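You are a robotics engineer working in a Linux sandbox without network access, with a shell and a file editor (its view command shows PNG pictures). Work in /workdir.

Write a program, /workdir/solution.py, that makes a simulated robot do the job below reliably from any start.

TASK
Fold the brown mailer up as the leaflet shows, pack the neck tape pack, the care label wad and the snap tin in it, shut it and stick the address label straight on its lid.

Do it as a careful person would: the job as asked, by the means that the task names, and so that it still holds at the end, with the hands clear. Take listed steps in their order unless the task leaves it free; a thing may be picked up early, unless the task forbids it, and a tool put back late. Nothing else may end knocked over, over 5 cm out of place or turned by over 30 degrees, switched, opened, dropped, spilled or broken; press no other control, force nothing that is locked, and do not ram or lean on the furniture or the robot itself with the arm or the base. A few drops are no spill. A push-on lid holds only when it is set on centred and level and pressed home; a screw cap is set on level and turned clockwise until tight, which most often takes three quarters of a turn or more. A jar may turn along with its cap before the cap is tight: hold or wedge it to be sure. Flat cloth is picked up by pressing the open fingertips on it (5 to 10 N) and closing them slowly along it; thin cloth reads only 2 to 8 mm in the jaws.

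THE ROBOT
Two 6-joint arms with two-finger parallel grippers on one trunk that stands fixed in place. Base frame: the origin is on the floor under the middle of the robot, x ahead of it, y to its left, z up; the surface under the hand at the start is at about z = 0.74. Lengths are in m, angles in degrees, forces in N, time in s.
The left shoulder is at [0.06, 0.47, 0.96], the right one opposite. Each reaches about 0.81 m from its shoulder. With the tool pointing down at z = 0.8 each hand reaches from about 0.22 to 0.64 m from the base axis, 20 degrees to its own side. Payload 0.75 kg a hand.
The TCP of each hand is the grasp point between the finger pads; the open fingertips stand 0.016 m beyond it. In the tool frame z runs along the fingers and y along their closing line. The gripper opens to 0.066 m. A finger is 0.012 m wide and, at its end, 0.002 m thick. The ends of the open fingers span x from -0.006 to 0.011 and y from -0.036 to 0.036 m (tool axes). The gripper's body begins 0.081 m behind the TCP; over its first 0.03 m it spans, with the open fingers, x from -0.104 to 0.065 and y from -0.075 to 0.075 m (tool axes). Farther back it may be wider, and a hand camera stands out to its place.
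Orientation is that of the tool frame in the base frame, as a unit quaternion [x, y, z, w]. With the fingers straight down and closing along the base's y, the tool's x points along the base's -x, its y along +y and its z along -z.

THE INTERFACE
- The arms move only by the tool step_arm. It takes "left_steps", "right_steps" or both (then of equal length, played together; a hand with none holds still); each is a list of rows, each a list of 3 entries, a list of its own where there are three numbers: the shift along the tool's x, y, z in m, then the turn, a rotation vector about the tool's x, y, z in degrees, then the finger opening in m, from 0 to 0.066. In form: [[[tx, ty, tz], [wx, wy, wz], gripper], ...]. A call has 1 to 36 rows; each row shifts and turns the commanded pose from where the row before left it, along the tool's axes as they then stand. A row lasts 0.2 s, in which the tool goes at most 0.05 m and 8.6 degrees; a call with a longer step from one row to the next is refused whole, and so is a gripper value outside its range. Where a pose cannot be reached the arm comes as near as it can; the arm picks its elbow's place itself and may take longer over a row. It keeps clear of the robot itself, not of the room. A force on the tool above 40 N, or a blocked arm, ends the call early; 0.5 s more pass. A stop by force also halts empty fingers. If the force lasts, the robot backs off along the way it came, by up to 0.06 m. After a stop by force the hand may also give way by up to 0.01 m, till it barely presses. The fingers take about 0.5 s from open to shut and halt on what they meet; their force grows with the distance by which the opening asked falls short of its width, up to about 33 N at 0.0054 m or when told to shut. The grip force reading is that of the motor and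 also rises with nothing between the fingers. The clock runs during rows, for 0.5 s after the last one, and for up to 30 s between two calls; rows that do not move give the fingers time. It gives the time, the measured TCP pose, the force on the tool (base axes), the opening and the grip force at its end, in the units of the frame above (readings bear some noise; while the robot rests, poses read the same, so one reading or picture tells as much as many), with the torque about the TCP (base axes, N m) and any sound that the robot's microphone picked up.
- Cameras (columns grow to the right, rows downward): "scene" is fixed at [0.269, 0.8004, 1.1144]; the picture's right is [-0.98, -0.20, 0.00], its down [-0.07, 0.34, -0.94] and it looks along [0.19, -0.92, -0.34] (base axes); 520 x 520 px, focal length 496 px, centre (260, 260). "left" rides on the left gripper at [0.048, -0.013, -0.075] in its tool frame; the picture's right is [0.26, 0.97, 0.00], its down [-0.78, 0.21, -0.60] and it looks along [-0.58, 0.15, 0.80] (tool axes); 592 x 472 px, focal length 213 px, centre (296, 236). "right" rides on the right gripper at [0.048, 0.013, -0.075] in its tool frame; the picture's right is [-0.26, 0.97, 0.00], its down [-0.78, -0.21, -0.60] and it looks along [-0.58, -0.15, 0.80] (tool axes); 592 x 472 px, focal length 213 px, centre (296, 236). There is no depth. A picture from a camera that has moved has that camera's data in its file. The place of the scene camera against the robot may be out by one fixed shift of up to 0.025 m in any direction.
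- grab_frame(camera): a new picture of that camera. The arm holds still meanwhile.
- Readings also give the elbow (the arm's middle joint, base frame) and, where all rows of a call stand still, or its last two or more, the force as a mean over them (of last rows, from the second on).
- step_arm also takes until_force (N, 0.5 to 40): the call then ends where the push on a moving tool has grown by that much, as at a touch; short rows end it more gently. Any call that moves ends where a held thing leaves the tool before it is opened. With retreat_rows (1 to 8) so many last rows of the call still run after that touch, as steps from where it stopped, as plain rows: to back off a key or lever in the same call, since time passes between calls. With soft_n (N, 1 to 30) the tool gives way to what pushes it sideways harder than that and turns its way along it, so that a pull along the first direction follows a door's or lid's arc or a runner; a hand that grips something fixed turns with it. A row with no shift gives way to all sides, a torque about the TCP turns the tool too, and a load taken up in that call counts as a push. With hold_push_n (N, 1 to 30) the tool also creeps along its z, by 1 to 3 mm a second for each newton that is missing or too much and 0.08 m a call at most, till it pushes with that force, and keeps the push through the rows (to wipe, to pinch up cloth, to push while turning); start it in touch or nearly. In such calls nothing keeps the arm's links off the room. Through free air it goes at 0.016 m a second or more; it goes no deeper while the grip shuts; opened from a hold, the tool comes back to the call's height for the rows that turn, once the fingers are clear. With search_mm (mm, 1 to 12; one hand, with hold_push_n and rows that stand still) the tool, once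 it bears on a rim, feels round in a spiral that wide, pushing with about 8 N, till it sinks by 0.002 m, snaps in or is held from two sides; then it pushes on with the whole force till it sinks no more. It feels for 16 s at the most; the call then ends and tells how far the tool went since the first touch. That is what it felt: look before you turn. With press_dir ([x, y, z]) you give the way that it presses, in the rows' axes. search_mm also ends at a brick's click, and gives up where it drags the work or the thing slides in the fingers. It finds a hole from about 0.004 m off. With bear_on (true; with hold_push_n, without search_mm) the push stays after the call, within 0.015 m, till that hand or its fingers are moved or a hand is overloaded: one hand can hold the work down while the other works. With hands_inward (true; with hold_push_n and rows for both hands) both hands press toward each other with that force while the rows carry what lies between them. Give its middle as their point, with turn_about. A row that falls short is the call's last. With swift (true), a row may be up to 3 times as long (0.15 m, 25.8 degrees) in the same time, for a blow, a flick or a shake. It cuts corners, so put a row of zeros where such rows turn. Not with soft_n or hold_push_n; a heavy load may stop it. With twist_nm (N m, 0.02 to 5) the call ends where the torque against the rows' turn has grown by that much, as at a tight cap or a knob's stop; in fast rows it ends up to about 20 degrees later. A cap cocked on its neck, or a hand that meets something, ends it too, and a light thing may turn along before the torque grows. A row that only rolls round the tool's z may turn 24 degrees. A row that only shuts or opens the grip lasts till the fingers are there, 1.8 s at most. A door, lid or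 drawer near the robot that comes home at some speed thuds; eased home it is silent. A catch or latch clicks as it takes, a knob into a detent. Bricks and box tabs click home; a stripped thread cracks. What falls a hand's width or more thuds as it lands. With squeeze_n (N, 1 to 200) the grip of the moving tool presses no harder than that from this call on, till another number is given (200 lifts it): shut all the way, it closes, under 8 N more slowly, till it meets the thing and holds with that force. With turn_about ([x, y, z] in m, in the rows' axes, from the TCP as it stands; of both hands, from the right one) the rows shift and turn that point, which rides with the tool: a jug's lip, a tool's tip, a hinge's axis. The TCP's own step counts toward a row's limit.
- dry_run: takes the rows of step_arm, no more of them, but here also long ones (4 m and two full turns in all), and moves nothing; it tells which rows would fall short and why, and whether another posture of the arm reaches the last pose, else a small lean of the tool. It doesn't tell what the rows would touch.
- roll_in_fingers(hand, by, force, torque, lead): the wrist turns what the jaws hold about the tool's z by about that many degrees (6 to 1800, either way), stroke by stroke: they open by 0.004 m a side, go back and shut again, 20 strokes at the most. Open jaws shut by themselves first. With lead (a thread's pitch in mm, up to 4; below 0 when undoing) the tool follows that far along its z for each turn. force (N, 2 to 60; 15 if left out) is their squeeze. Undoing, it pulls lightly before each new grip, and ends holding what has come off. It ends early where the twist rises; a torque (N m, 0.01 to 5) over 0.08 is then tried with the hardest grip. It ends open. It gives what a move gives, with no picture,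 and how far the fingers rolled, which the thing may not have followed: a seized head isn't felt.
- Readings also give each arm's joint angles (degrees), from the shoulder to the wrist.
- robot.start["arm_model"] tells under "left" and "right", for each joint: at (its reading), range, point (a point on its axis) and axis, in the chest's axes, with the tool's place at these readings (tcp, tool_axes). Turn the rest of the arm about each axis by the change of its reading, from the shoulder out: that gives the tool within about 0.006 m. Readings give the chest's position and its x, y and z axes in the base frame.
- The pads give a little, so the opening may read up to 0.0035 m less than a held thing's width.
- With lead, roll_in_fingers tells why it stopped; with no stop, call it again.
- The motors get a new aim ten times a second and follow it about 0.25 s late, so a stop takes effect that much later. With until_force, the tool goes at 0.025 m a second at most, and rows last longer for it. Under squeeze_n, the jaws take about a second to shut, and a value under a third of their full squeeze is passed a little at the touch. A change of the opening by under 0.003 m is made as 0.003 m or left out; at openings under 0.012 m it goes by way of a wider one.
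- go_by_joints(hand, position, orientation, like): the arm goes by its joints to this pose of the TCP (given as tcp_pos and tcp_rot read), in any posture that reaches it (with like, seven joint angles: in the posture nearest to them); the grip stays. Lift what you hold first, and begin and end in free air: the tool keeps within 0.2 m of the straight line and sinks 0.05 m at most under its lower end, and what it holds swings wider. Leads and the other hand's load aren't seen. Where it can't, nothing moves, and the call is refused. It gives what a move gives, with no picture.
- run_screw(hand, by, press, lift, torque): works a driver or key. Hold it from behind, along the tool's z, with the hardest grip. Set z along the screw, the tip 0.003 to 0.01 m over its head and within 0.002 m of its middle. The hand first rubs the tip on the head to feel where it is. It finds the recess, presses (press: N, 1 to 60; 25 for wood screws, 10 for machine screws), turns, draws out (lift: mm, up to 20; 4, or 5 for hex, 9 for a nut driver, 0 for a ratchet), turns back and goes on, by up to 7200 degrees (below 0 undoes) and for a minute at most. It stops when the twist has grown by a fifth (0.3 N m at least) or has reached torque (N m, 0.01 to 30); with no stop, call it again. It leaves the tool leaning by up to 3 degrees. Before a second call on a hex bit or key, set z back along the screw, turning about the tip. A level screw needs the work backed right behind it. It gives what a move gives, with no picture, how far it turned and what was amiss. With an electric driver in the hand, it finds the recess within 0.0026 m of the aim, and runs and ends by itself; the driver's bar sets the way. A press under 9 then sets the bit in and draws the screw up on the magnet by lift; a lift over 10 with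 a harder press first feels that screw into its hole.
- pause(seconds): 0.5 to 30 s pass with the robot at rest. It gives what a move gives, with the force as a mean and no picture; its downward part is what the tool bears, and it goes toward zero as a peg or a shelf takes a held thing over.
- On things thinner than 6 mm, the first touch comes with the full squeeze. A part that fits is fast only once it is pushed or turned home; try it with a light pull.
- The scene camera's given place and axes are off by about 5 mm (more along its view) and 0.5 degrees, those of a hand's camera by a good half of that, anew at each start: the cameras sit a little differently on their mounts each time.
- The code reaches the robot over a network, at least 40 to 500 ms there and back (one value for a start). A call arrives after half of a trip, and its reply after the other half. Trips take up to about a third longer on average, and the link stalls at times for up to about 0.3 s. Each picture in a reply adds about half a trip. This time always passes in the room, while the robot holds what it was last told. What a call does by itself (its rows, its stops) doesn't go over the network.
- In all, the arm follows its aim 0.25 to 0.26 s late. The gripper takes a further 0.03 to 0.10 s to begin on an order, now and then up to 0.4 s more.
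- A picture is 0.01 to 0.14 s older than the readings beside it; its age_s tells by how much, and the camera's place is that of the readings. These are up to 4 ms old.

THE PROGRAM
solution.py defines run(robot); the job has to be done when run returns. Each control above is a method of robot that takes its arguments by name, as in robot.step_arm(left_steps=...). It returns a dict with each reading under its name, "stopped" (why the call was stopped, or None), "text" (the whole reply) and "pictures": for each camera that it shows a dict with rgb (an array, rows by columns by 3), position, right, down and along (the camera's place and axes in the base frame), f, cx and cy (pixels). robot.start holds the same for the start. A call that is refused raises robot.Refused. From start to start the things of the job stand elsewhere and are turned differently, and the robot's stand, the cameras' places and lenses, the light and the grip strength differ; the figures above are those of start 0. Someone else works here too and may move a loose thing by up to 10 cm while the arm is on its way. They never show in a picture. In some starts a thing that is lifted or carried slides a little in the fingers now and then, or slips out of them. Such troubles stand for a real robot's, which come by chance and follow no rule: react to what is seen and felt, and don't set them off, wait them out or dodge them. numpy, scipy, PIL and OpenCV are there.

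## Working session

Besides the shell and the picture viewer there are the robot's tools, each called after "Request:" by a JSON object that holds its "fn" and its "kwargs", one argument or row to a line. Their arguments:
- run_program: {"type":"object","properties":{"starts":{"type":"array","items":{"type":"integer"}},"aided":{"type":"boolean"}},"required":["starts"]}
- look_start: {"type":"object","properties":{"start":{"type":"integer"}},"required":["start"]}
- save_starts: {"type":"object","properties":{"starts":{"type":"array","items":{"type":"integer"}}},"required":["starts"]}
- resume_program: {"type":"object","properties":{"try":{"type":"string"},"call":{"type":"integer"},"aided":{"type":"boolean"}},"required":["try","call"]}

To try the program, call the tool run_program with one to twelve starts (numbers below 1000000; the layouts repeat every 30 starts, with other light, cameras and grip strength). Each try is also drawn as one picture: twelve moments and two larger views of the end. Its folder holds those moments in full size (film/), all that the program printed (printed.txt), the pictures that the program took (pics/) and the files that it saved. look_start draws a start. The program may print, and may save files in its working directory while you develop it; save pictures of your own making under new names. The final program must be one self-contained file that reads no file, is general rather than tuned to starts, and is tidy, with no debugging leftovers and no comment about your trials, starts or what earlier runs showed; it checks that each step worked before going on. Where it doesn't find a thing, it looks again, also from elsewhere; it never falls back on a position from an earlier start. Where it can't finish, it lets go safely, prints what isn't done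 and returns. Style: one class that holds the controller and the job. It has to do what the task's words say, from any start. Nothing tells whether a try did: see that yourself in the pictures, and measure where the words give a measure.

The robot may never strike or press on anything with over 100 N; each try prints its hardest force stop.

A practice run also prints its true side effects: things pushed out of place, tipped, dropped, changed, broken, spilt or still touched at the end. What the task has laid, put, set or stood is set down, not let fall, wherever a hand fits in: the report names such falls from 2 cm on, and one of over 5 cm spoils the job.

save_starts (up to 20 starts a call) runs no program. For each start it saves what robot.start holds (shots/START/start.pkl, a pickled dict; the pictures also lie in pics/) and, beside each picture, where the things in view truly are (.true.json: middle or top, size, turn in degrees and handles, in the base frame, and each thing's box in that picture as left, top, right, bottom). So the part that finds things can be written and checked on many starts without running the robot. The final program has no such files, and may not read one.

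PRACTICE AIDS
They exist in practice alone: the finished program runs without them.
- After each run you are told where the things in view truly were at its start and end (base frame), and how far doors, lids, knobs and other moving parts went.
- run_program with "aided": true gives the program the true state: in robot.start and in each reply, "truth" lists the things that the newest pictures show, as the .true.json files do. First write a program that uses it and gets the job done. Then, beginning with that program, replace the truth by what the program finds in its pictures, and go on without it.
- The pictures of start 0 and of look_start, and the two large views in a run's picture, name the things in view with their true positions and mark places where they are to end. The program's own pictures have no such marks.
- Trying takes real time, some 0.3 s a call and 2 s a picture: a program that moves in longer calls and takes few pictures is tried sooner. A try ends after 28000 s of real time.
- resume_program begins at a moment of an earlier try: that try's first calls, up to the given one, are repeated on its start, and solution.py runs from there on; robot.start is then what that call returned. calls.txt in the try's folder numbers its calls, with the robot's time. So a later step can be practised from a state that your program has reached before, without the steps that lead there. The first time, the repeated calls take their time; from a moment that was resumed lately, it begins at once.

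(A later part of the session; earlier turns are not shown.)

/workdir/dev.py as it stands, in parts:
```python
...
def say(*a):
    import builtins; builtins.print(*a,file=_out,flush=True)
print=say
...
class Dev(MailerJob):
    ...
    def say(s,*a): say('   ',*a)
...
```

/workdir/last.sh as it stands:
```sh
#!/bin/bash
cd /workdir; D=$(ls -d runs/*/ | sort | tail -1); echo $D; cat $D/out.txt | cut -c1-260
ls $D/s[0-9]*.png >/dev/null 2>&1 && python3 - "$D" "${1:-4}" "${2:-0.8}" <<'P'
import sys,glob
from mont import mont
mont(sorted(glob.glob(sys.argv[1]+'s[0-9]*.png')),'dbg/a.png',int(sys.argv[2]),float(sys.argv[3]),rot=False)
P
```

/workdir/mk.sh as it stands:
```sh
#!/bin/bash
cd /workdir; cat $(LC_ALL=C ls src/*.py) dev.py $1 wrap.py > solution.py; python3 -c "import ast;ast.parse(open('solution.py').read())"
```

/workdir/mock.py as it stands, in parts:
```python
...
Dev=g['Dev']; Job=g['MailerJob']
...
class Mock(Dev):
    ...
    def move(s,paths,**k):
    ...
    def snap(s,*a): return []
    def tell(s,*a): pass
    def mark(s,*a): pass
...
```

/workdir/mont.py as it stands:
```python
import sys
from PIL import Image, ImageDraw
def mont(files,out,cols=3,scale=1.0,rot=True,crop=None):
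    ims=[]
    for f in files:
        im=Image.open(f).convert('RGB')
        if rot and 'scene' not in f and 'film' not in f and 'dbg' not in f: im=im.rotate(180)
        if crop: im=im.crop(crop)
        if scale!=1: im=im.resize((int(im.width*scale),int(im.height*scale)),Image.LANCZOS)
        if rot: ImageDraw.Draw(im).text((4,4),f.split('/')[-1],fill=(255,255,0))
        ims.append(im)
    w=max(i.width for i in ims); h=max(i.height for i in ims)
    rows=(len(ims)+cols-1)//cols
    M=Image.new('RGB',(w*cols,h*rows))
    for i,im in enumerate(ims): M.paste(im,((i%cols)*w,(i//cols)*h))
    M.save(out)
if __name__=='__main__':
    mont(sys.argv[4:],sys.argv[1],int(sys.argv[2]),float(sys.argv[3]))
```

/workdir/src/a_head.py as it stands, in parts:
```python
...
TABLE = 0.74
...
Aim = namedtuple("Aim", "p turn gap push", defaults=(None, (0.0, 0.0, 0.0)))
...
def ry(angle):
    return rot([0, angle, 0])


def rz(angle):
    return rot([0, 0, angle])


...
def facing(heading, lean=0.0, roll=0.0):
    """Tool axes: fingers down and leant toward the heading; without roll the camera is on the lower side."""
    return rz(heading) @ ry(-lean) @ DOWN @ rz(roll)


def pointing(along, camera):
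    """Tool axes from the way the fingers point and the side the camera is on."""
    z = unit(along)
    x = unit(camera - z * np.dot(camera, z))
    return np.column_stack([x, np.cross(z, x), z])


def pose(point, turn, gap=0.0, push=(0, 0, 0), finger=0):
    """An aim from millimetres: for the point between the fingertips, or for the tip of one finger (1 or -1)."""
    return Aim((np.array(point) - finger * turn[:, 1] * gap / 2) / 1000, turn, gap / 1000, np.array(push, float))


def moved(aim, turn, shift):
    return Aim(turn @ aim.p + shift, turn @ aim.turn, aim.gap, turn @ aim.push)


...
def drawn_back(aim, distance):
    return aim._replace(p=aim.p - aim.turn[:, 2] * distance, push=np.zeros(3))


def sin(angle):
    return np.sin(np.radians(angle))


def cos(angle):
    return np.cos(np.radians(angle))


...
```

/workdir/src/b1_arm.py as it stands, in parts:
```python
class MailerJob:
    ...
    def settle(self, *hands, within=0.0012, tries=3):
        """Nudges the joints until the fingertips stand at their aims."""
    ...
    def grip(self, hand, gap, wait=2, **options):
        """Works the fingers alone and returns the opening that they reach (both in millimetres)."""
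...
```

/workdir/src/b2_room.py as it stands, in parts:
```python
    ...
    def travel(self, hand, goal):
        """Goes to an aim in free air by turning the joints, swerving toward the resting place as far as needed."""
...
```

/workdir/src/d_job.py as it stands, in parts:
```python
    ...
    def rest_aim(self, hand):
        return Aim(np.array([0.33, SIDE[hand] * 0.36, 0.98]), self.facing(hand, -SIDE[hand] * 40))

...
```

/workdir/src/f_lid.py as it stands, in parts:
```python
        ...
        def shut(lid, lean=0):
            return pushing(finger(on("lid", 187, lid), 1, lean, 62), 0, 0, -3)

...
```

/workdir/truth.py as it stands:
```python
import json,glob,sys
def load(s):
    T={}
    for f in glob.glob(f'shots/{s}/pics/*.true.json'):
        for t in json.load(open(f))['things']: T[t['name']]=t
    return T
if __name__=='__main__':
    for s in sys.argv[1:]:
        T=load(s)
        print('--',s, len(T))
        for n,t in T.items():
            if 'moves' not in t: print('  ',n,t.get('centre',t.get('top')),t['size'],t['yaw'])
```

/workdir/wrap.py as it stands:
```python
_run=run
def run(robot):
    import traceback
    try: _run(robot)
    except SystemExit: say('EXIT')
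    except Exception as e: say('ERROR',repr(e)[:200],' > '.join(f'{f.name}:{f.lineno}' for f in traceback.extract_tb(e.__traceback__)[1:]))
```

Request:
{"fn": "resume_program", "kwargs": {
  "try": "067_start5",
  "call": 392,
  "aided": true
}}

```text
start 5: the program ran to its end; ended at 845 s after 33 calls; force stops 0; side effects: none; picture: runs/069_start5/film.png
truly, at the start (base frame, m): brown mailer middle [0.35, 0.013, 0.741], turned -90.0 degrees; neck tape pack middle [0.432, 0.344, 0.756], turned 131.0 degrees; brown mailer inside top [0.354, 0.013, 0.743], turned -90.0 degrees; care label wad middle [0.531, 0.441, 0.757], turned 138.0 degrees; snap tin middle [0.48, 0.397, 0.757], turned 134.0 degrees; address label middle [0.355, -0.283, 0.816], turned -94.0 degrees; brown mailer front wall middle [0.263, 0.013, 0.741], turned to 0.0 degrees (shut 90.0, open 0.0); brown mailer right front ear middle [0.263, -0.102, 0.741], turned to -0.0 degrees (shut 90.0, open 0.0); trim board middle [0.481, 0.392, 0.744], turned 134.0 degrees; brown mailer right outer wall middle [0.35, -0.112, 0.741], turned to -0.0 degrees (shut 90.0, open 0.0); brown mailer left front ear middle [0.264, 0.128, 0.741], turned to -0.0 degrees (shut 90.0, open 0.0); brown mailer right wall top middle [0.35, -0.147, 0.741], turned to 0.0 degrees (shut 90.0, open 0.0); brown mailer back wall middle [0.439, 0.013, 0.741], turned to -0.0 degrees (shut 90.0, open 0.0); brown mailer left outer wall middle [0.351, 0.138, 0.741], turned to -0.0 degrees (shut 90.0, open 0.0); brown mailer right back ear middle [0.437, -0.102, 0.741], turned to 0.0 degrees (shut 90.0, open 0.0); brown mailer right inner wall middle [0.35, -0.181, 0.741], turned to 0.0 degrees (shut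 90.0, open 0.0)
truly, at the end (base frame, m): neck tape pack middle [0.432, 0.344, 0.756], turned 131.0 degrees; care label wad middle [0.531, 0.441, 0.757], turned 138.0 degrees; snap tin middle [0.48, 0.397, 0.757], turned 134.0 degrees; address label middle [0.355, -0.283, 0.816], turned -94.0 degrees; brown mailer right wall top middle [0.321, -0.069, 0.805], turned to 81.4 degrees (shut 90.0, open 0.0); brown mailer left wall top middle [0.32, 0.111, 0.805], turned to 81.5 degrees (shut 90.0, open 0.0); brown mailer right outer wall middle [0.321, -0.073, 0.773], turned to 89.6 degrees (shut 90.0, open 0.0); brown mailer left outer wall middle [0.32, 0.114, 0.773], turned to 89.6 degrees (shut 90.0, open 0.0); brown mailer right inner wall middle [0.321, -0.066, 0.775], turned to 97.9 degrees (shut 90.0, open 0.0); brown mailer left inner wall middle [0.32, 0.107, 0.775], turned to 97.8 degrees (shut 90.0, open 0.0); label feeder middle [0.416, -0.287, 0.777], turned -94.0 degrees; brown mailer lid middle [0.321, 0.021, 0.802], turned to 91.2 degrees (shut 90.0, open 0.0); brown mailer tuck flap middle [0.267, 0.021, 0.772], turned to 88.4 degrees (shut 90.0, open 0.0); brown mailer front wall middle [0.264, 0.021, 0.773], turned to 89.3 degrees (shut 90.0, open 0.0); trim board middle [0.481, 0.392, 0.744], turned 134.0 degrees; pressing cloth middle [0.471, -0.458, 0.762], its own corners [[0.421, -0.541, 0.75], [0.525, -0.533, 0.748], [0.528, -0.384, 0.767], [0.392, -0.395, 0.796]], 35% lying open
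truly, parts that move: brown mailer front wall turns from 90 (shut) to 0 (open) degrees: 0 at the start, 0 to 89.5 on the way, 89.3 at the end; brown mailer right front ear turns from 90 (shut) to 0 (open) degrees: -0 at the start, -0 to 89.5 on the way, 89.5 at the end; brown mailer right outer wall turns from 90 (shut) to 0 (open) degrees: -0 at the start, -0 to 89.6 on the way, 89.6 at the end; brown mailer left front ear turns from 90 (shut) to 0 (open) degrees: -0 at the start, -0 to 89.5 on the way, 89.5 at the end; brown mailer right wall top turns from 90 (shut) to 0 (open) degrees: 0 at the start, 0 to 81.4 on the way, 81.4 at the end; brown mailer back wall turns from 90 (shut) to 0 (open) degrees: -0 at the start, -0 to 91.2 on the way, 91.1 at the end; brown mailer left outer wall turns from 90 (shut) to 0 (open) degrees: -0 at the start, -0 to 89.6 on the way, 89.6 at the end; brown mailer right back ear turns from 90 (shut) to 0 (open) degrees: 0 at the start, 0 to 0 on the way, 0 at the end
```

```bash
cd /workdir && ./last.sh 6 0.55
```

```text
runs/069_start5/
[396] drawn box [0.32, 0.021, 0.742] 0 t0 F=90? B=91 L=48 T=61 lw=95 rw=92 | l[  0.   33.5 126.5] F[ 7 -7  1] r[ 11.6 -90.7  68.5] F[ 2  3 17]
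[399] over box [0.32, 0.021, 0.742] 0 t0 F=90 B=91 L=21 T=61 lw=95 rw=92 | l[  6.8  35.2 180.5] F[-8  9 -3] r[ 11.8 -90.7  68.5] F[ 1  2 17]
[402] shutting box [0.32, 0.021, 0.741] 0 t0 F=90 B=91? L=42 T=80 lw=95 rw=92 | l[-20.9  32.1 122.6] F[ 4 -5  2] r[ 11.8 -90.7  68.9] F[ 2  3 17]
    aim [-20.   34.  118.9] 0.06252852594498941 0.0631
[405] shutting box [0.321, 0.021, 0.741] 0 t0 F=90 B=91? L=55 T=116 lw=95 rw=92 | l[-20.4  32.6 100.5] F[ 1 -9  2] r[ 11.9 -90.8  68.9] F[ 0  3 16]
    aim [-16.2  34.  101.4] 0.042897298448241805 0.0414
[408] shutting box [0.321, 0.021, 0.741] 0 t0 F=90 B=91? L=67 T=116 lw=95 rw=92 | l[-24.2  33.1  81.9] F[-1 -3  6] r[ 11.9 -90.8  68.9] F[ 1  2 17]
    aim [-24.  34.  84.] 0.04517409844385854 0.0449
[411] shutting box [0.321, 0.021, 0.741] 0 t0 F=89 B=91? L=80 T=98 lw=95 rw=92 | l[-40.2  35.3  72.6] F[-2  7  3] r[ 11.8 -90.8  68.9] F[ 2  2 16]
    aim [-40.2  34.   73.4] 0.062 0.0622
[414] shutting box [0.321, 0.021, 0.741] 0 t0 F=89 B=91? L=91 T=88 lw=95 rw=92 | l[-41.9  35.5  63.9] F[ 0  0 16] r[ 11.9 -90.8  68.9] F[ 2  2 16]
    aim [-41.8  34.   66. ] 0.062 0.0621
MARK pressed call 414 t 820.7
[418] up box [0.321, 0.021, 0.742] 0 t0 F=89 B=91 L=91 T=88 lw=95 rw=92 | l[-43.6  35.1 134.2] F[-1  2 -5] r[ 11.6 -91.   68.7] F[ 0  1 18]
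[425] see box [0.321, 0.021, 0.741] 0 t0 F=89 B=91? L=91 T=88 lw=95? rw=92 | l[-19.1 190.2 171.4] F[ 6 -4 -2] r[ -19.5 -190.   170.8] F[ 5  5 -3]
      fit [322.6  23.1   0.2] {'lid': 100.9}
MARK shut call 425 t 844.5
```

```bash
cd /workdir && cat > e40.py <<'E'
def run(robot):
    j=Dev(robot,'/workdir/runs/069_start5/shut.pkl'); L,R='left','right'
    j.angles.update(lid=90,tuck=90); j.travel(L,j.rest_aim(L))
    vs=[]
    for p,t in (((0.36,-0.28,0.90),facing(20,10)),((0.35,-0.29,0.85),facing(10,25)),((0.345,-0.36,0.83),facing(75,62)),((0.32,-0.30,0.80),facing(60,55,60))):
        j.travel(R,Aim(np.array(p),t,0.066)); vs+=j.snap('label',R)
    say({k:v for k,v in j.spy.truth.items() if 'label' in k and 'wad' not in k})
    j.travel(R,j.rest_aim(R))
    for p,t in (((0.44,0.38,0.90),facing(0,10)),((0.47,0.39,0.83),facing(-10,15))):
        j.travel(L,Aim(np.array(p),t,0.066)); vs+=j.snap('items',L)
    say({k:v for k,v in j.spy.truth.items() if k in('snap tin','neck tape pack','care label wad')})
    _pk.dump([{k:v for k,v in w.items() if k not in('blue','brown','dark','card')} for w in vs],open('views.pkl','wb'))
E
python3 mock.py e40.py && ./mk.sh e40.py
```

```text
Traceback (most recent call last):
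  File "/workdir/mock.py", line 49, in <module>
    try: g['run'](None); print('mock ok')
         ~~~~~~~~^^^^^^
  File "e40.py", line 3, in run
    j.angles.update(lid=90,tuck=90); j.travel(L,j.rest_aim(L))
                                     ~~~~~~~~^^^^^^^^^^^^^^^^^
  File "sol", line 496, in travel
  File "sol", line 484, in room
  File "sol", line 449, in hull
TypeError: unsupported operand type(s) for /: 'NoneType' and 'int'
```

Request:
{"fn": "resume_program", "kwargs": {
  "try": "069_start5",
  "call": 425,
  "aided": true
}}

```text
start 5: the program ran to its end; ended at 901 s after 33 calls; force stops 0; side effects: none; picture: runs/070_start5/film.png
truly, at the start (base frame, m): brown mailer middle [0.35, 0.013, 0.741], turned -90.0 degrees; neck tape pack middle [0.432, 0.344, 0.756], turned 131.0 degrees; brown mailer inside top [0.354, 0.013, 0.743], turned -90.0 degrees; care label wad middle [0.531, 0.441, 0.757], turned 138.0 degrees; snap tin middle [0.48, 0.397, 0.757], turned 134.0 degrees; address label middle [0.355, -0.283, 0.816], turned -94.0 degrees; brown mailer front wall middle [0.263, 0.013, 0.741], turned to 0.0 degrees (shut 90.0, open 0.0); brown mailer right front ear middle [0.263, -0.102, 0.741], turned to -0.0 degrees (shut 90.0, open 0.0); trim board middle [0.481, 0.392, 0.744], turned 134.0 degrees; brown mailer right outer wall middle [0.35, -0.112, 0.741], turned to -0.0 degrees (shut 90.0, open 0.0); brown mailer left front ear middle [0.264, 0.128, 0.741], turned to -0.0 degrees (shut 90.0, open 0.0); brown mailer right wall top middle [0.35, -0.147, 0.741], turned to 0.0 degrees (shut 90.0, open 0.0); brown mailer back wall middle [0.439, 0.013, 0.741], turned to -0.0 degrees (shut 90.0, open 0.0);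 brown mailer left outer wall middle [0.351, 0.138, 0.741], turned to -0.0 degrees (shut 90.0, open 0.0); brown mailer right back ear middle [0.437, -0.102, 0.741], turned to 0.0 degrees (shut 90.0, open 0.0); brown mailer right inner wall middle [0.35, -0.181, 0.741], turned to 0.0 degrees (shut 90.0, open 0.0)
truly, at the end (base frame, m): neck tape pack middle [0.432, 0.344, 0.756], turned 131.0 degrees; care label wad middle [0.531, 0.441, 0.757], turned 138.0 degrees; snap tin middle [0.48, 0.397, 0.757], turned 134.0 degrees; address label middle [0.355, -0.283, 0.816], turned -94.0 degrees; brown mailer left wall top middle [0.311, 0.113, 0.805], turned to 81.5 degrees (shut 90.0, open 0.0); brown mailer left outer wall middle [0.31, 0.116, 0.773], turned to 89.6 degrees (shut 90.0, open 0.0); brown mailer left inner wall middle [0.311, 0.109, 0.775], turned to 97.8 degrees (shut 90.0, open 0.0); brown mailer lid middle [0.315, 0.023, 0.802], turned to 91.3 degrees (shut 90.0, open 0.0); brown mailer front wall middle [0.257, 0.021, 0.773], turned to 89.3 degrees (shut 90.0, open 0.0); brown mailer back wall middle [0.37, 0.025, 0.773], turned to 91.1 degrees (shut 90.0, open 0.0); label feeder middle [0.416, -0.287, 0.777], turned -94.0 degrees; trim board middle [0.481, 0.392, 0.744], turned 134.0 degrees; brown mailer right wall top middle [0.318, -0.067, 0.805], turned to 81.4 degrees (shut 90.0, open 0.0); brown mailer right inner wall middle [0.318, -0.063, 0.775], turned to 97.9 degrees (shut 90.0, open 0.0); brown mailer right outer wall middle [0.318, -0.07, 0.773], turned to 89.6 degrees (shut 90.0, open 0.0); pressing cloth middle [0.471, -0.458, 0.762], its own corners [[0.421, -0.541, 0.75], [0.525, -0.533, 0.748], [0.528, -0.384, 0.767], [0.392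, -0.395, 0.796]], 35% lying open
truly, parts that move: brown mailer front wall turns from 90 (shut) to 0 (open) degrees: 0 at the start, 0 to 89.5 on the way, 89.3 at the end; brown mailer right front ear turns from 90 (shut) to 0 (open) degrees: -0 at the start, -0 to 89.5 on the way, 89.5 at the end; brown mailer right outer wall turns from 90 (shut) to 0 (open) degrees: -0 at the start, -0 to 89.6 on the way, 89.6 at the end; brown mailer left front ear turns from 90 (shut) to 0 (open) degrees: -0 at the start, -0 to 89.5 on the way, 89.5 at the end; brown mailer right wall top turns from 90 (shut) to 0 (open) degrees: 0 at the start, 0 to 81.4 on the way, 81.4 at the end; brown mailer back wall turns from 90 (shut) to 0 (open) degrees: -0 at the start, -0 to 91.2 on the way, 91.1 at the end; brown mailer left outer wall turns from 90 (shut) to 0 (open) degrees: -0 at the start, -0 to 89.6 on the way, 89.6 at the end; brown mailer right back ear turns from 90 (shut) to 0 (open) degrees: 0 at the start, 0 to 0 on the way, 0 at the end
```

```bash
cd /workdir && ./last.sh 3 1.0 >/dev/null; grep -v '^\[' $(ls -d runs/*/ | sort | tail -1)out.txt | cut -c1-1500
```

```text
    aim [-20.   34.  118.9] 0.06252852594498941 0.0628
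    aim [-16.2  34.  101.4] 0.042897298448241805 0.0429
    aim [-24.  34.  84.] 0.04517409844385854 0.0459
    aim [-40.2  34.   73.4] 0.062 0.0619
    aim [-41.8  34.   66. ] 0.062 0.0622
MARK pressed call 414 t 876.4
      fit [315.6  23.8   2.6] {'lid': 87.5}
MARK shut call 425 t 900.1
```

View /workdir/dbg/a.png

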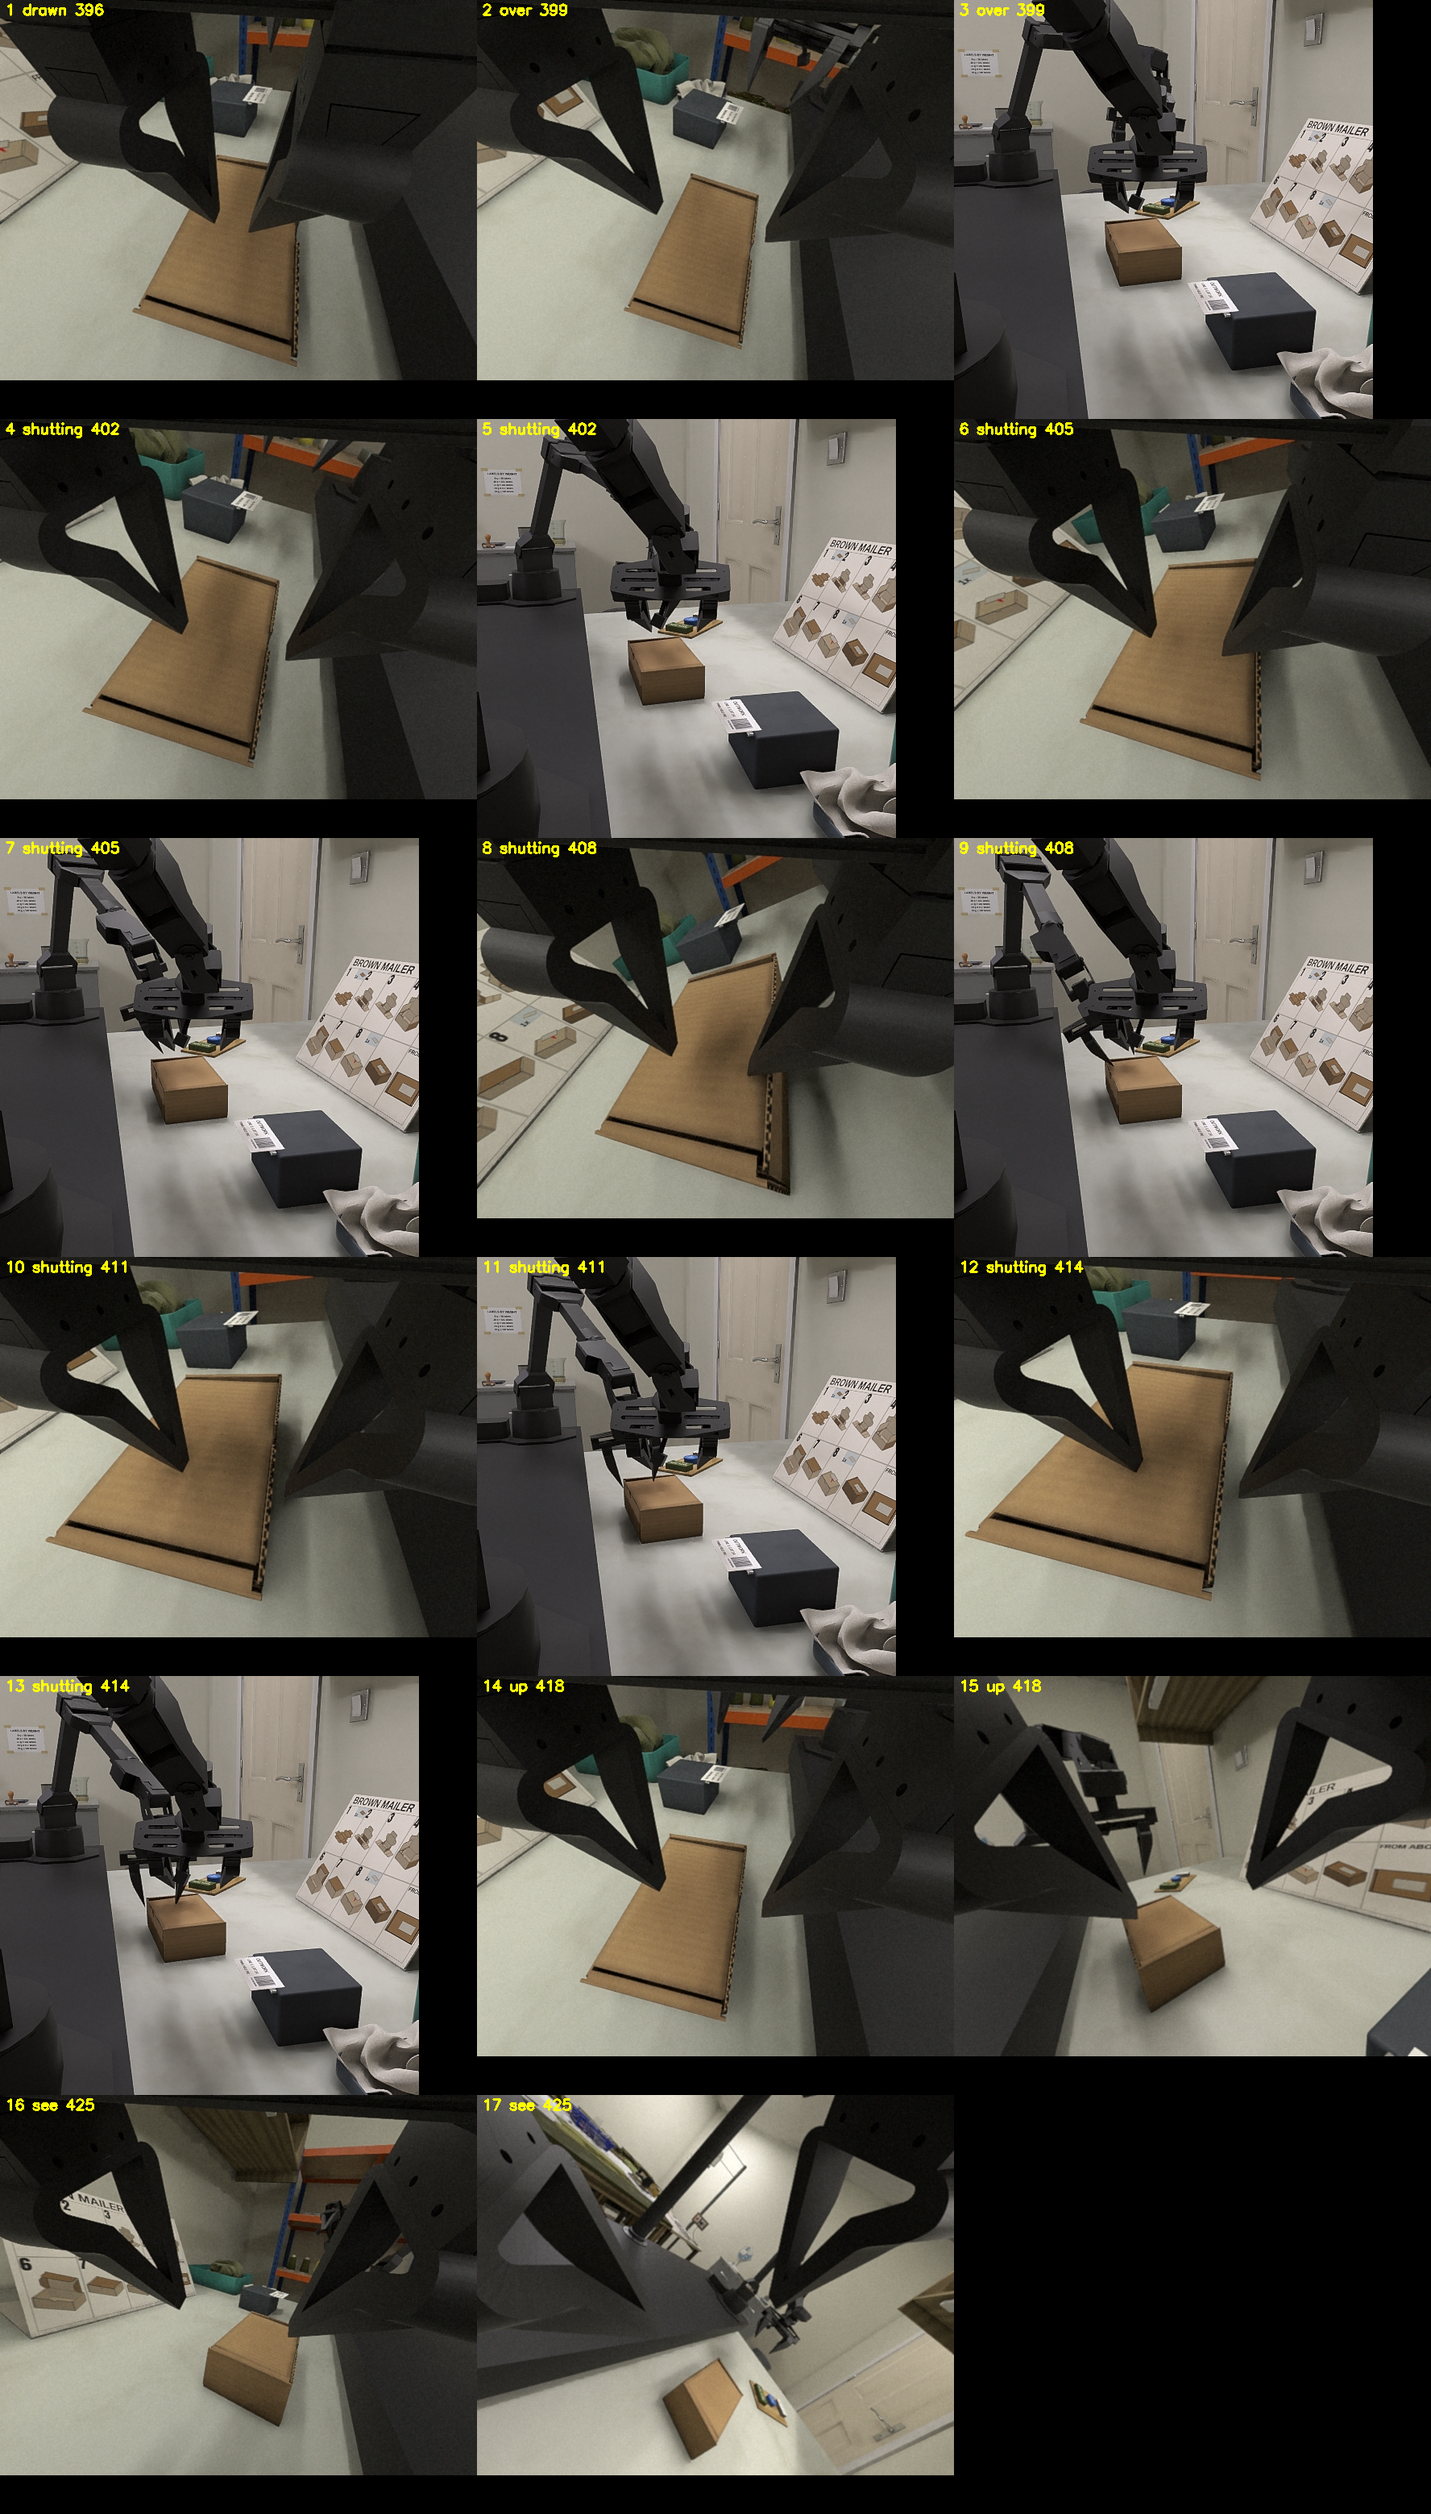

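```bash
cd /workdir && sed -i 's/self.facing(hand, -SIDE\[hand\] \* 40))/facing(-SIDE[hand] * 40), OPEN)/' src/d_job.py && python3 mock.py e40.py && ./mk.sh e40.py
```

```text
  line 6 right obst=8
  line 8 right obst=2
mock ok
```

Request:
{"fn": "resume_program", "kwargs": {
  "try": "069_start5",
  "call": 425,
  "aided": true
}}

```text
start 5: the program ran to its end; ended at 876 s after 14 calls; force stops 0; side effects: none; picture: runs/071_start5/film.png
truly, at the start (base frame, m): brown mailer middle [0.35, 0.013, 0.741], turned -90.0 degrees; neck tape pack middle [0.432, 0.344, 0.756], turned 131.0 degrees; brown mailer inside top [0.354, 0.013, 0.743], turned -90.0 degrees; care label wad middle [0.531, 0.441, 0.757], turned 138.0 degrees; snap tin middle [0.48, 0.397, 0.757], turned 134.0 degrees; address label middle [0.355, -0.283, 0.816], turned -94.0 degrees; brown mailer front wall middle [0.263, 0.013, 0.741], turned to 0.0 degrees (shut 90.0, open 0.0); brown mailer right front ear middle [0.263, -0.102, 0.741], turned to -0.0 degrees (shut 90.0, open 0.0); trim board middle [0.481, 0.392, 0.744], turned 134.0 degrees; brown mailer right outer wall middle [0.35, -0.112, 0.741], turned to -0.0 degrees (shut 90.0, open 0.0); brown mailer left front ear middle [0.264, 0.128, 0.741], turned to -0.0 degrees (shut 90.0, open 0.0); brown mailer right wall top middle [0.35, -0.147, 0.741], turned to 0.0 degrees (shut 90.0, open 0.0); brown mailer back wall middle [0.439, 0.013, 0.741], turned to -0.0 degrees (shut 90.0, open 0.0); brown mailer left outer wall middle [0.351, 0.138, 0.741], turned to -0.0 degrees (shut 90.0, open 0.0); brown mailer right back ear middle [0.437, -0.102, 0.741], turned to 0.0 degrees (shut 90.0, open 0.0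); brown mailer right inner wall middle [0.35, -0.181, 0.741], turned to 0.0 degrees (shut 90.0, open 0.0)
truly, at the end (base frame, m): neck tape pack middle [0.432, 0.344, 0.756], turned 131.0 degrees; care label wad middle [0.531, 0.441, 0.757], turned 138.0 degrees; snap tin middle [0.48, 0.397, 0.757], turned 134.0 degrees; address label middle [0.36, -0.273, 0.815], turned -91.0 degrees; trim board middle [0.481, 0.392, 0.744], turned 134.0 degrees; label feeder middle [0.415, -0.284, 0.777], turned -96.0 degrees; pressing cloth middle [0.471, -0.458, 0.762], its own corners [[0.421, -0.541, 0.75], [0.525, -0.533, 0.748], [0.528, -0.384, 0.767], [0.392, -0.395, 0.796]], 35% lying open; cloth dish middle [0.47, -0.47, 0.752], turned -90.0 degrees; brown mailer left wall top middle [0.32, 0.111, 0.805], turned to 81.5 degrees (shut 90.0, open 0.0); brown mailer left inner wall middle [0.32, 0.107, 0.775], turned to 97.8 degrees (shut 90.0, open 0.0); brown mailer right wall top middle [0.321, -0.069, 0.805], turned to 81.4 degrees (shut 90.0, open 0.0); brown mailer right outer wall middle [0.321, -0.073, 0.773], turned to 89.6 degrees (shut 90.0, open 0.0); brown mailer lid middle [0.321, 0.021, 0.802], turned to 91.2 degrees (shut 90.0, open 0.0); olive t-shirt middle [0.672, -0.446, 0.789], its own corners (two of the hem, then the upper outer ends) [[0.69, -0.525, 0.746], [0.661, -0.43, 0.745], [0.781, -0.517, 0.757], [0.616, -0.51, 0.745]], the middle of its top edge [0.71, -0.363, 0.751], 11% lying open; brown mailer front wall middle [0.264, 0.021, 0.773], turned to 89.3 degrees (shut 90.0, open 0.0); tee tub middle [0.69, -0.445, 0.78], turned -90.0 degrees
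truly, parts that move: brown mailer front wall turns from 90 (shut) to 0 (open) degrees: 0 at the start, 0 to 89.3 on the way, 89.3 at the end; brown mailer right front ear turns from 90 (shut) to 0 (open) degrees: -0 at the start, -0 to -0 on the way, -0 at the end; brown mailer right outer wall turns from 90 (shut) to 0 (open) degrees: -0 at the start, -0 to 89.6 on the way, 89.6 at the end; brown mailer left front ear turns from 90 (shut) to 0 (open) degrees: -0 at the start, -0 to -0 on the way, -0 at the end; brown mailer right wall top turns from 90 (shut) to 0 (open) degrees: 0 at the start, 0 to 81.4 on the way, 81.4 at the end; brown mailer back wall turns from 90 (shut) to 0 (open) degrees: -0 at the start, -0 to 91.1 on the way, 91.1 at the end; brown mailer left outer wall turns from 90 (shut) to 0 (open) degrees: -0 at the start, -0 to 89.6 on the way, 89.6 at the end; brown mailer right back ear turns from 90 (shut) to 0 (open) degrees: 0 at the start, 0 to 0 on the way, 0 at the end
```

```bash
cd /workdir && ./last.sh 3 0.9 >/dev/null; grep -v '^\[' $(ls -d runs/*/ | sort | tail -1)out.txt | cut -c1-1500
```

```text
{'address label': {'name': 'address label', 'centre': [0.355, -0.277, 0.816], 'size': [0.089, 0.044, 0.0], 'yaw': -96.0, 'tilt': 0, 'foot_top_z': [0.815, 0.816], 'n': 434}, 'label feeder': {'name': 'label feeder', 'centre': [0.415, -0.284, 0.777], 'size': [0.12, 0.118, 0.075], 'yaw': -96.0, 'tilt': 0, 'foot_top_z': [0.74, 0.815], 'n': 434}}
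{'neck tape pack': {'name': 'neck tape pack', 'centre': [0.432, 0.344, 0.756], 'size': [0.07, 0.036, 0.017], 'yaw': 131.0, 'tilt': 0, 'foot_top_z': [0.748, 0.765], 'n': 439}, 'care label wad': {'name': 'care label wad', 'centre': [0.531, 0.441, 0.757], 'size': [0.058, 0.028, 0.018], 'yaw': 138.0, 'tilt': 0, 'foot_top_z': [0.748, 0.766], 'n': 439}, 'snap tin': {'name': 'snap tin', 'centre': [0.48, 0.397, 0.757], 'size': [0.043, 0.043, 0.018], 'yaw': 134.0, 'tilt': 0, 'foot_top_z': [0.748, 0.766], 'n': 439}}
```

View /workdir/dbg/a.png

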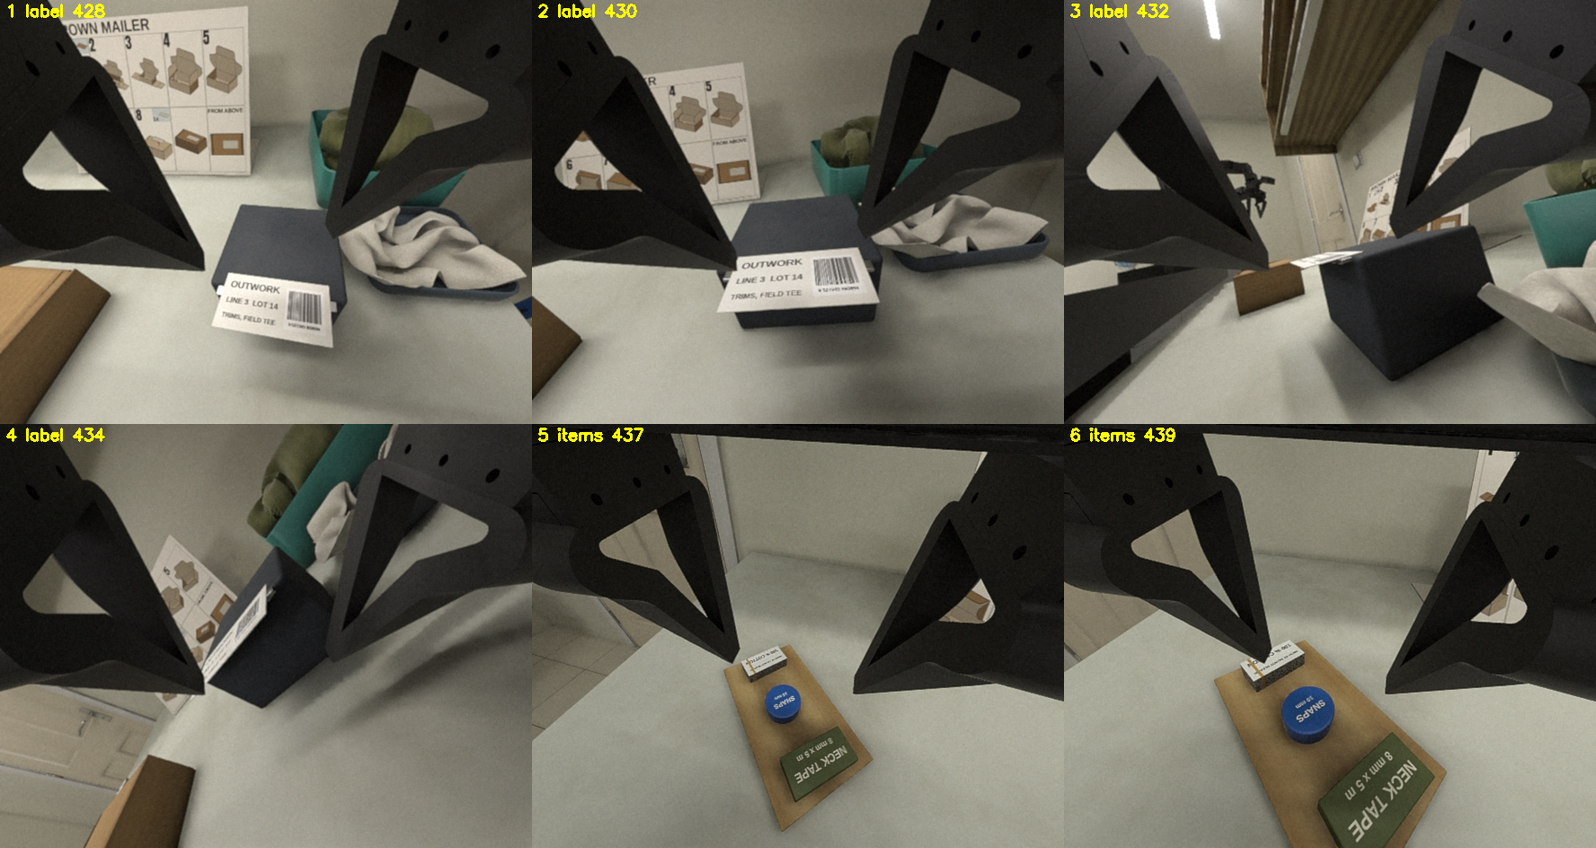

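```bash
cd /workdir && python3 - <<'E'
import cv2,numpy as np,glob
ims=[]
for s in range(20):
    im=cv2.imread(glob.glob(f'shots/{s}/pics/*scene.png')[0])[130:470]; im=cv2.resize(im,None,fx=0.75,fy=0.75,interpolation=cv2.INTER_AREA)
    cv2.putText(im,str(s),(5,20),0,0.7,(0,255,255),2); ims.append(im)
cv2.imwrite('dbg/a.png',np.vstack([np.hstack(ims[i:i+5]) for i in range(0,20,5)]))
from truth import load
for s in range(20):
    T=load(s); print(s,*[(n[:4],T[n]['centre'][:2],T[n]['yaw']) for n in('address label','neck tape pack','snap tin','care label wad') if n in T])
E
```

```text
0 ('addr', [0.372, -0.342], -75.0) ('neck', [0.523, 0.207], -171.0) ('snap', [0.504, 0.276], -168.0) ('care', [0.495, 0.343], -164.0)
1 ('addr', [0.401, -0.204], -92.0) ('neck', [0.315, 0.462], 74.0) ('snap', [0.385, 0.449], 77.0) ('care', [0.449, 0.43], 81.0)
2 ('addr', [0.348, -0.357], -80.0) ('neck', [0.44, 0.336], 31.0) ('snap', [0.482, 0.279], 34.0) ('care', [0.516, 0.221], 38.0)
3 ('addr', [0.362, -0.22], -67.0) ('neck', [0.496, 0.459], 2.0) ('snap', [0.506, 0.389], 5.0) ('care', [0.508, 0.322], 9.0)
4 ('addr', [0.371, -0.257], -78.0) ('neck', [0.38, 0.443], 68.0) ('snap', [0.448, 0.424], 71.0) ('care', [0.51, 0.399], 75.0)
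5 ('addr', [0.355, -0.283], -94.0) ('neck', [0.432, 0.344], 131.0) ('snap', [0.48, 0.397], 134.0) ('care', [0.531, 0.441], 138.0)
6 ('addr', [0.4, -0.252], -110.0) ('neck', [0.535, 0.304], -97.0) ('snap', [0.464, 0.304], -94.0) ('care', [0.397, 0.313], -90.0)
7 ('addr', [0.393, -0.32], -108.0) ('neck', [0.551, 0.216], -99.0) ('snap', [0.48, 0.22], -96.0) ('care', [0.414, 0.231], -92.0)
8 ('addr', [0.412, -0.296], -70.0) ('neck', [0.463, 0.302], 174.0) ('snap', [0.463, 0.373], 177.0) ('care', [0.471, 0.439], -179.0)
9 ('addr', [0.415, -0.206], -69.0) ('neck', [0.551, 0.43], -117.0) ('snap', [0.485, 0.455], -114.0) ('care', [0.425, 0.487], -110.0)
10 ('addr', [0.386, -0.215], -121.0) ('neck', [0.433, 0.306], 135.0) ('snap', [0.477, 0.361], 138.0) ('care', [0.525, 0.408], 142.0)
11 ('addr', [0.352, -0.208], -97.0) ('neck', [0.31, 0.507], 52.0) ('snap', [0.371, 0.469], 55.0) ('care', [0.423, 0.427], 59.0)
12 ('addr', [0.374, -0.208], -57.0) ('neck', [0.52, 0.379], -165.0) ('snap', [0.495, 0.445], -162.0) ('care', [0.478, 0.51], -158.0)
13 ('addr', [0.369, -0.339], -97.0) ('neck', [0.492, 0.367], -2.0) ('snap', [0.497, 0.296], 1.0) ('care', [0.495, 0.229], 5.0)
14 ('addr', [0.407, -0.193], -117.0) ('neck', [0.298, 0.396], 105.0) ('snap', [0.364, 0.422], 108.0) ('care', [0.429, 0.439], 112.0)
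15 ('addr', [0.349, -0.234], -76.0) ('neck', [0.504, 0.394], -164.0) ('snap', [0.478, 0.46], -161.0) ('care', [0.46, 0.525], -157.0)
16 ('addr', [0.39, -0.349], -82.0) ('neck', [0.472, 0.239], -117.0) ('snap', [0.405, 0.264], -114.0) ('care', [0.346, 0.296], -110.0)
17 ('addr', [0.364, -0.214], -67.0) ('neck', [0.351, 0.501], 11.0) ('snap', [0.371, 0.433], 14.0) ('care', [0.383, 0.367], 18.0)
18 ('addr', [0.387, -0.246], -109.0) ('neck', [0.493, 0.458], -28.0) ('snap', [0.466, 0.392], -25.0) ('care', [0.434, 0.333], -21.0)
19 ('addr', [0.358, -0.248], -108.0) ('neck', [0.47, 0.442], -61.0) ('snap', [0.412, 0.401], -58.0) ('care', [0.353, 0.369], -54.0)
```

View /workdir/dbg/a.png

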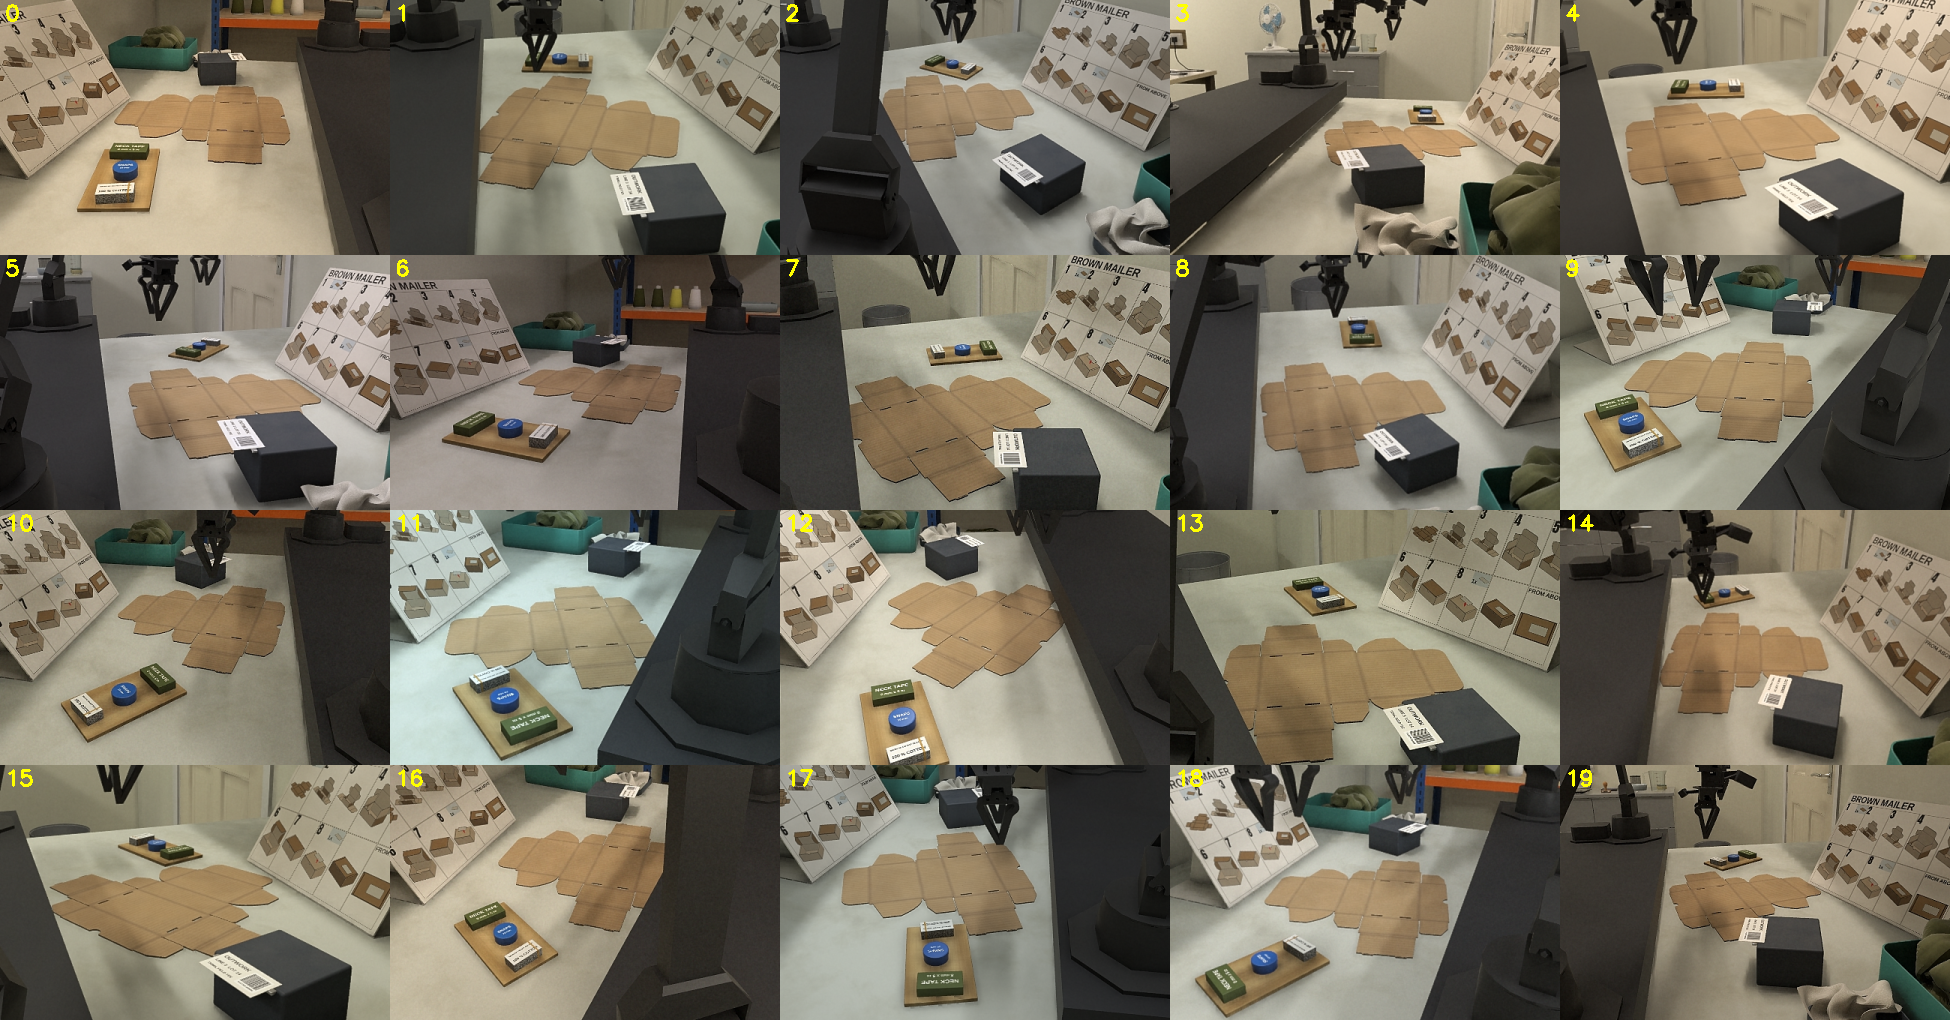

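```bash
cd /workdir && cat > e41.py <<'E'
def run(robot):
    j=Dev(robot,'/workdir/runs/069_start5/shut.pkl'); L,R='left','right'
    j.angles.update(lid=90,tuck=90)
    def lab(a,w,gap,tilt=30,skew=15,b=0,fr=(0.357,-0.282,-4)):
        turn=ry(tilt)@pointing((cos(skew),sin(skew),0),np.array([0,-1.0,0]))
        return moved(pose((a,b,w),turn,gap,finger=-np.sign(turn[2,1])),rz(fr[2]),(*fr[:2],TABLE))
    def T(tag,*c):
        j.snap(tag,*c); t=j.spy.truth['address label']; say('    ',{k:v for k,v in t.items() if k not in('name','size')},j.reading['right_finger_gap'])
    j.travel(L,Aim(np.array([0.34,-0.10,0.86]),facing(-80,40),0.066))
    a=lab(-11,66,30); j.travel(R,drawn_back(a,0.05)); j.move({R:a},speed=0.05); j.settle(R); T('under',R,L)
    j.move({R:[lab(-11,76,30),lab(-9,84,24)]},speed=0.02); T('lift',R,L)
    j.move({R:[lab(-7,92,12)]},speed=0.02); T('lift2',R,L)
    say(j.grip(R,0)); T('shut',R,L)
    j.move({R:[lab(-7,130,0)]},speed=0.03,carrying=True); T('up',R,L); j.mark('label')
E
python3 mock.py e41.py 2>&1 | tail -20; sed -i 's/    def tell(s,\*a): pass/    def tell(s,*a): pass/' mock.py; ./mk.sh e41.py
```

```text
  line 10 right plinth=-11
  line 10 right plinth=-2 obst=8
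  line 11 right obst=9
mock ok
```

```bash
cd /workdir && sed -i 's/tilt=30,skew=15/tilt=36,skew=22/; s/drawn_back(a,0.05)/drawn_back(a,0.04)/; s/a=lab(-11,66,30)/a=lab(-12,64,30)/; s/lab(-11,76,30),lab(-9,84,24)/lab(-11,76,30),lab(-8,86,24)/; s/lab(-7,92,12)/lab(-5,95,12)/; s/lab(-7,130,0)/lab(-5,135,0)/' e41.py && python3 mock.py e41.py 2>&1 | tail && ./mk.sh e41.py
```

```text
  line 10 right plinth=1
  line 10 right obst=6
  line 11 right obst=6
mock ok
```

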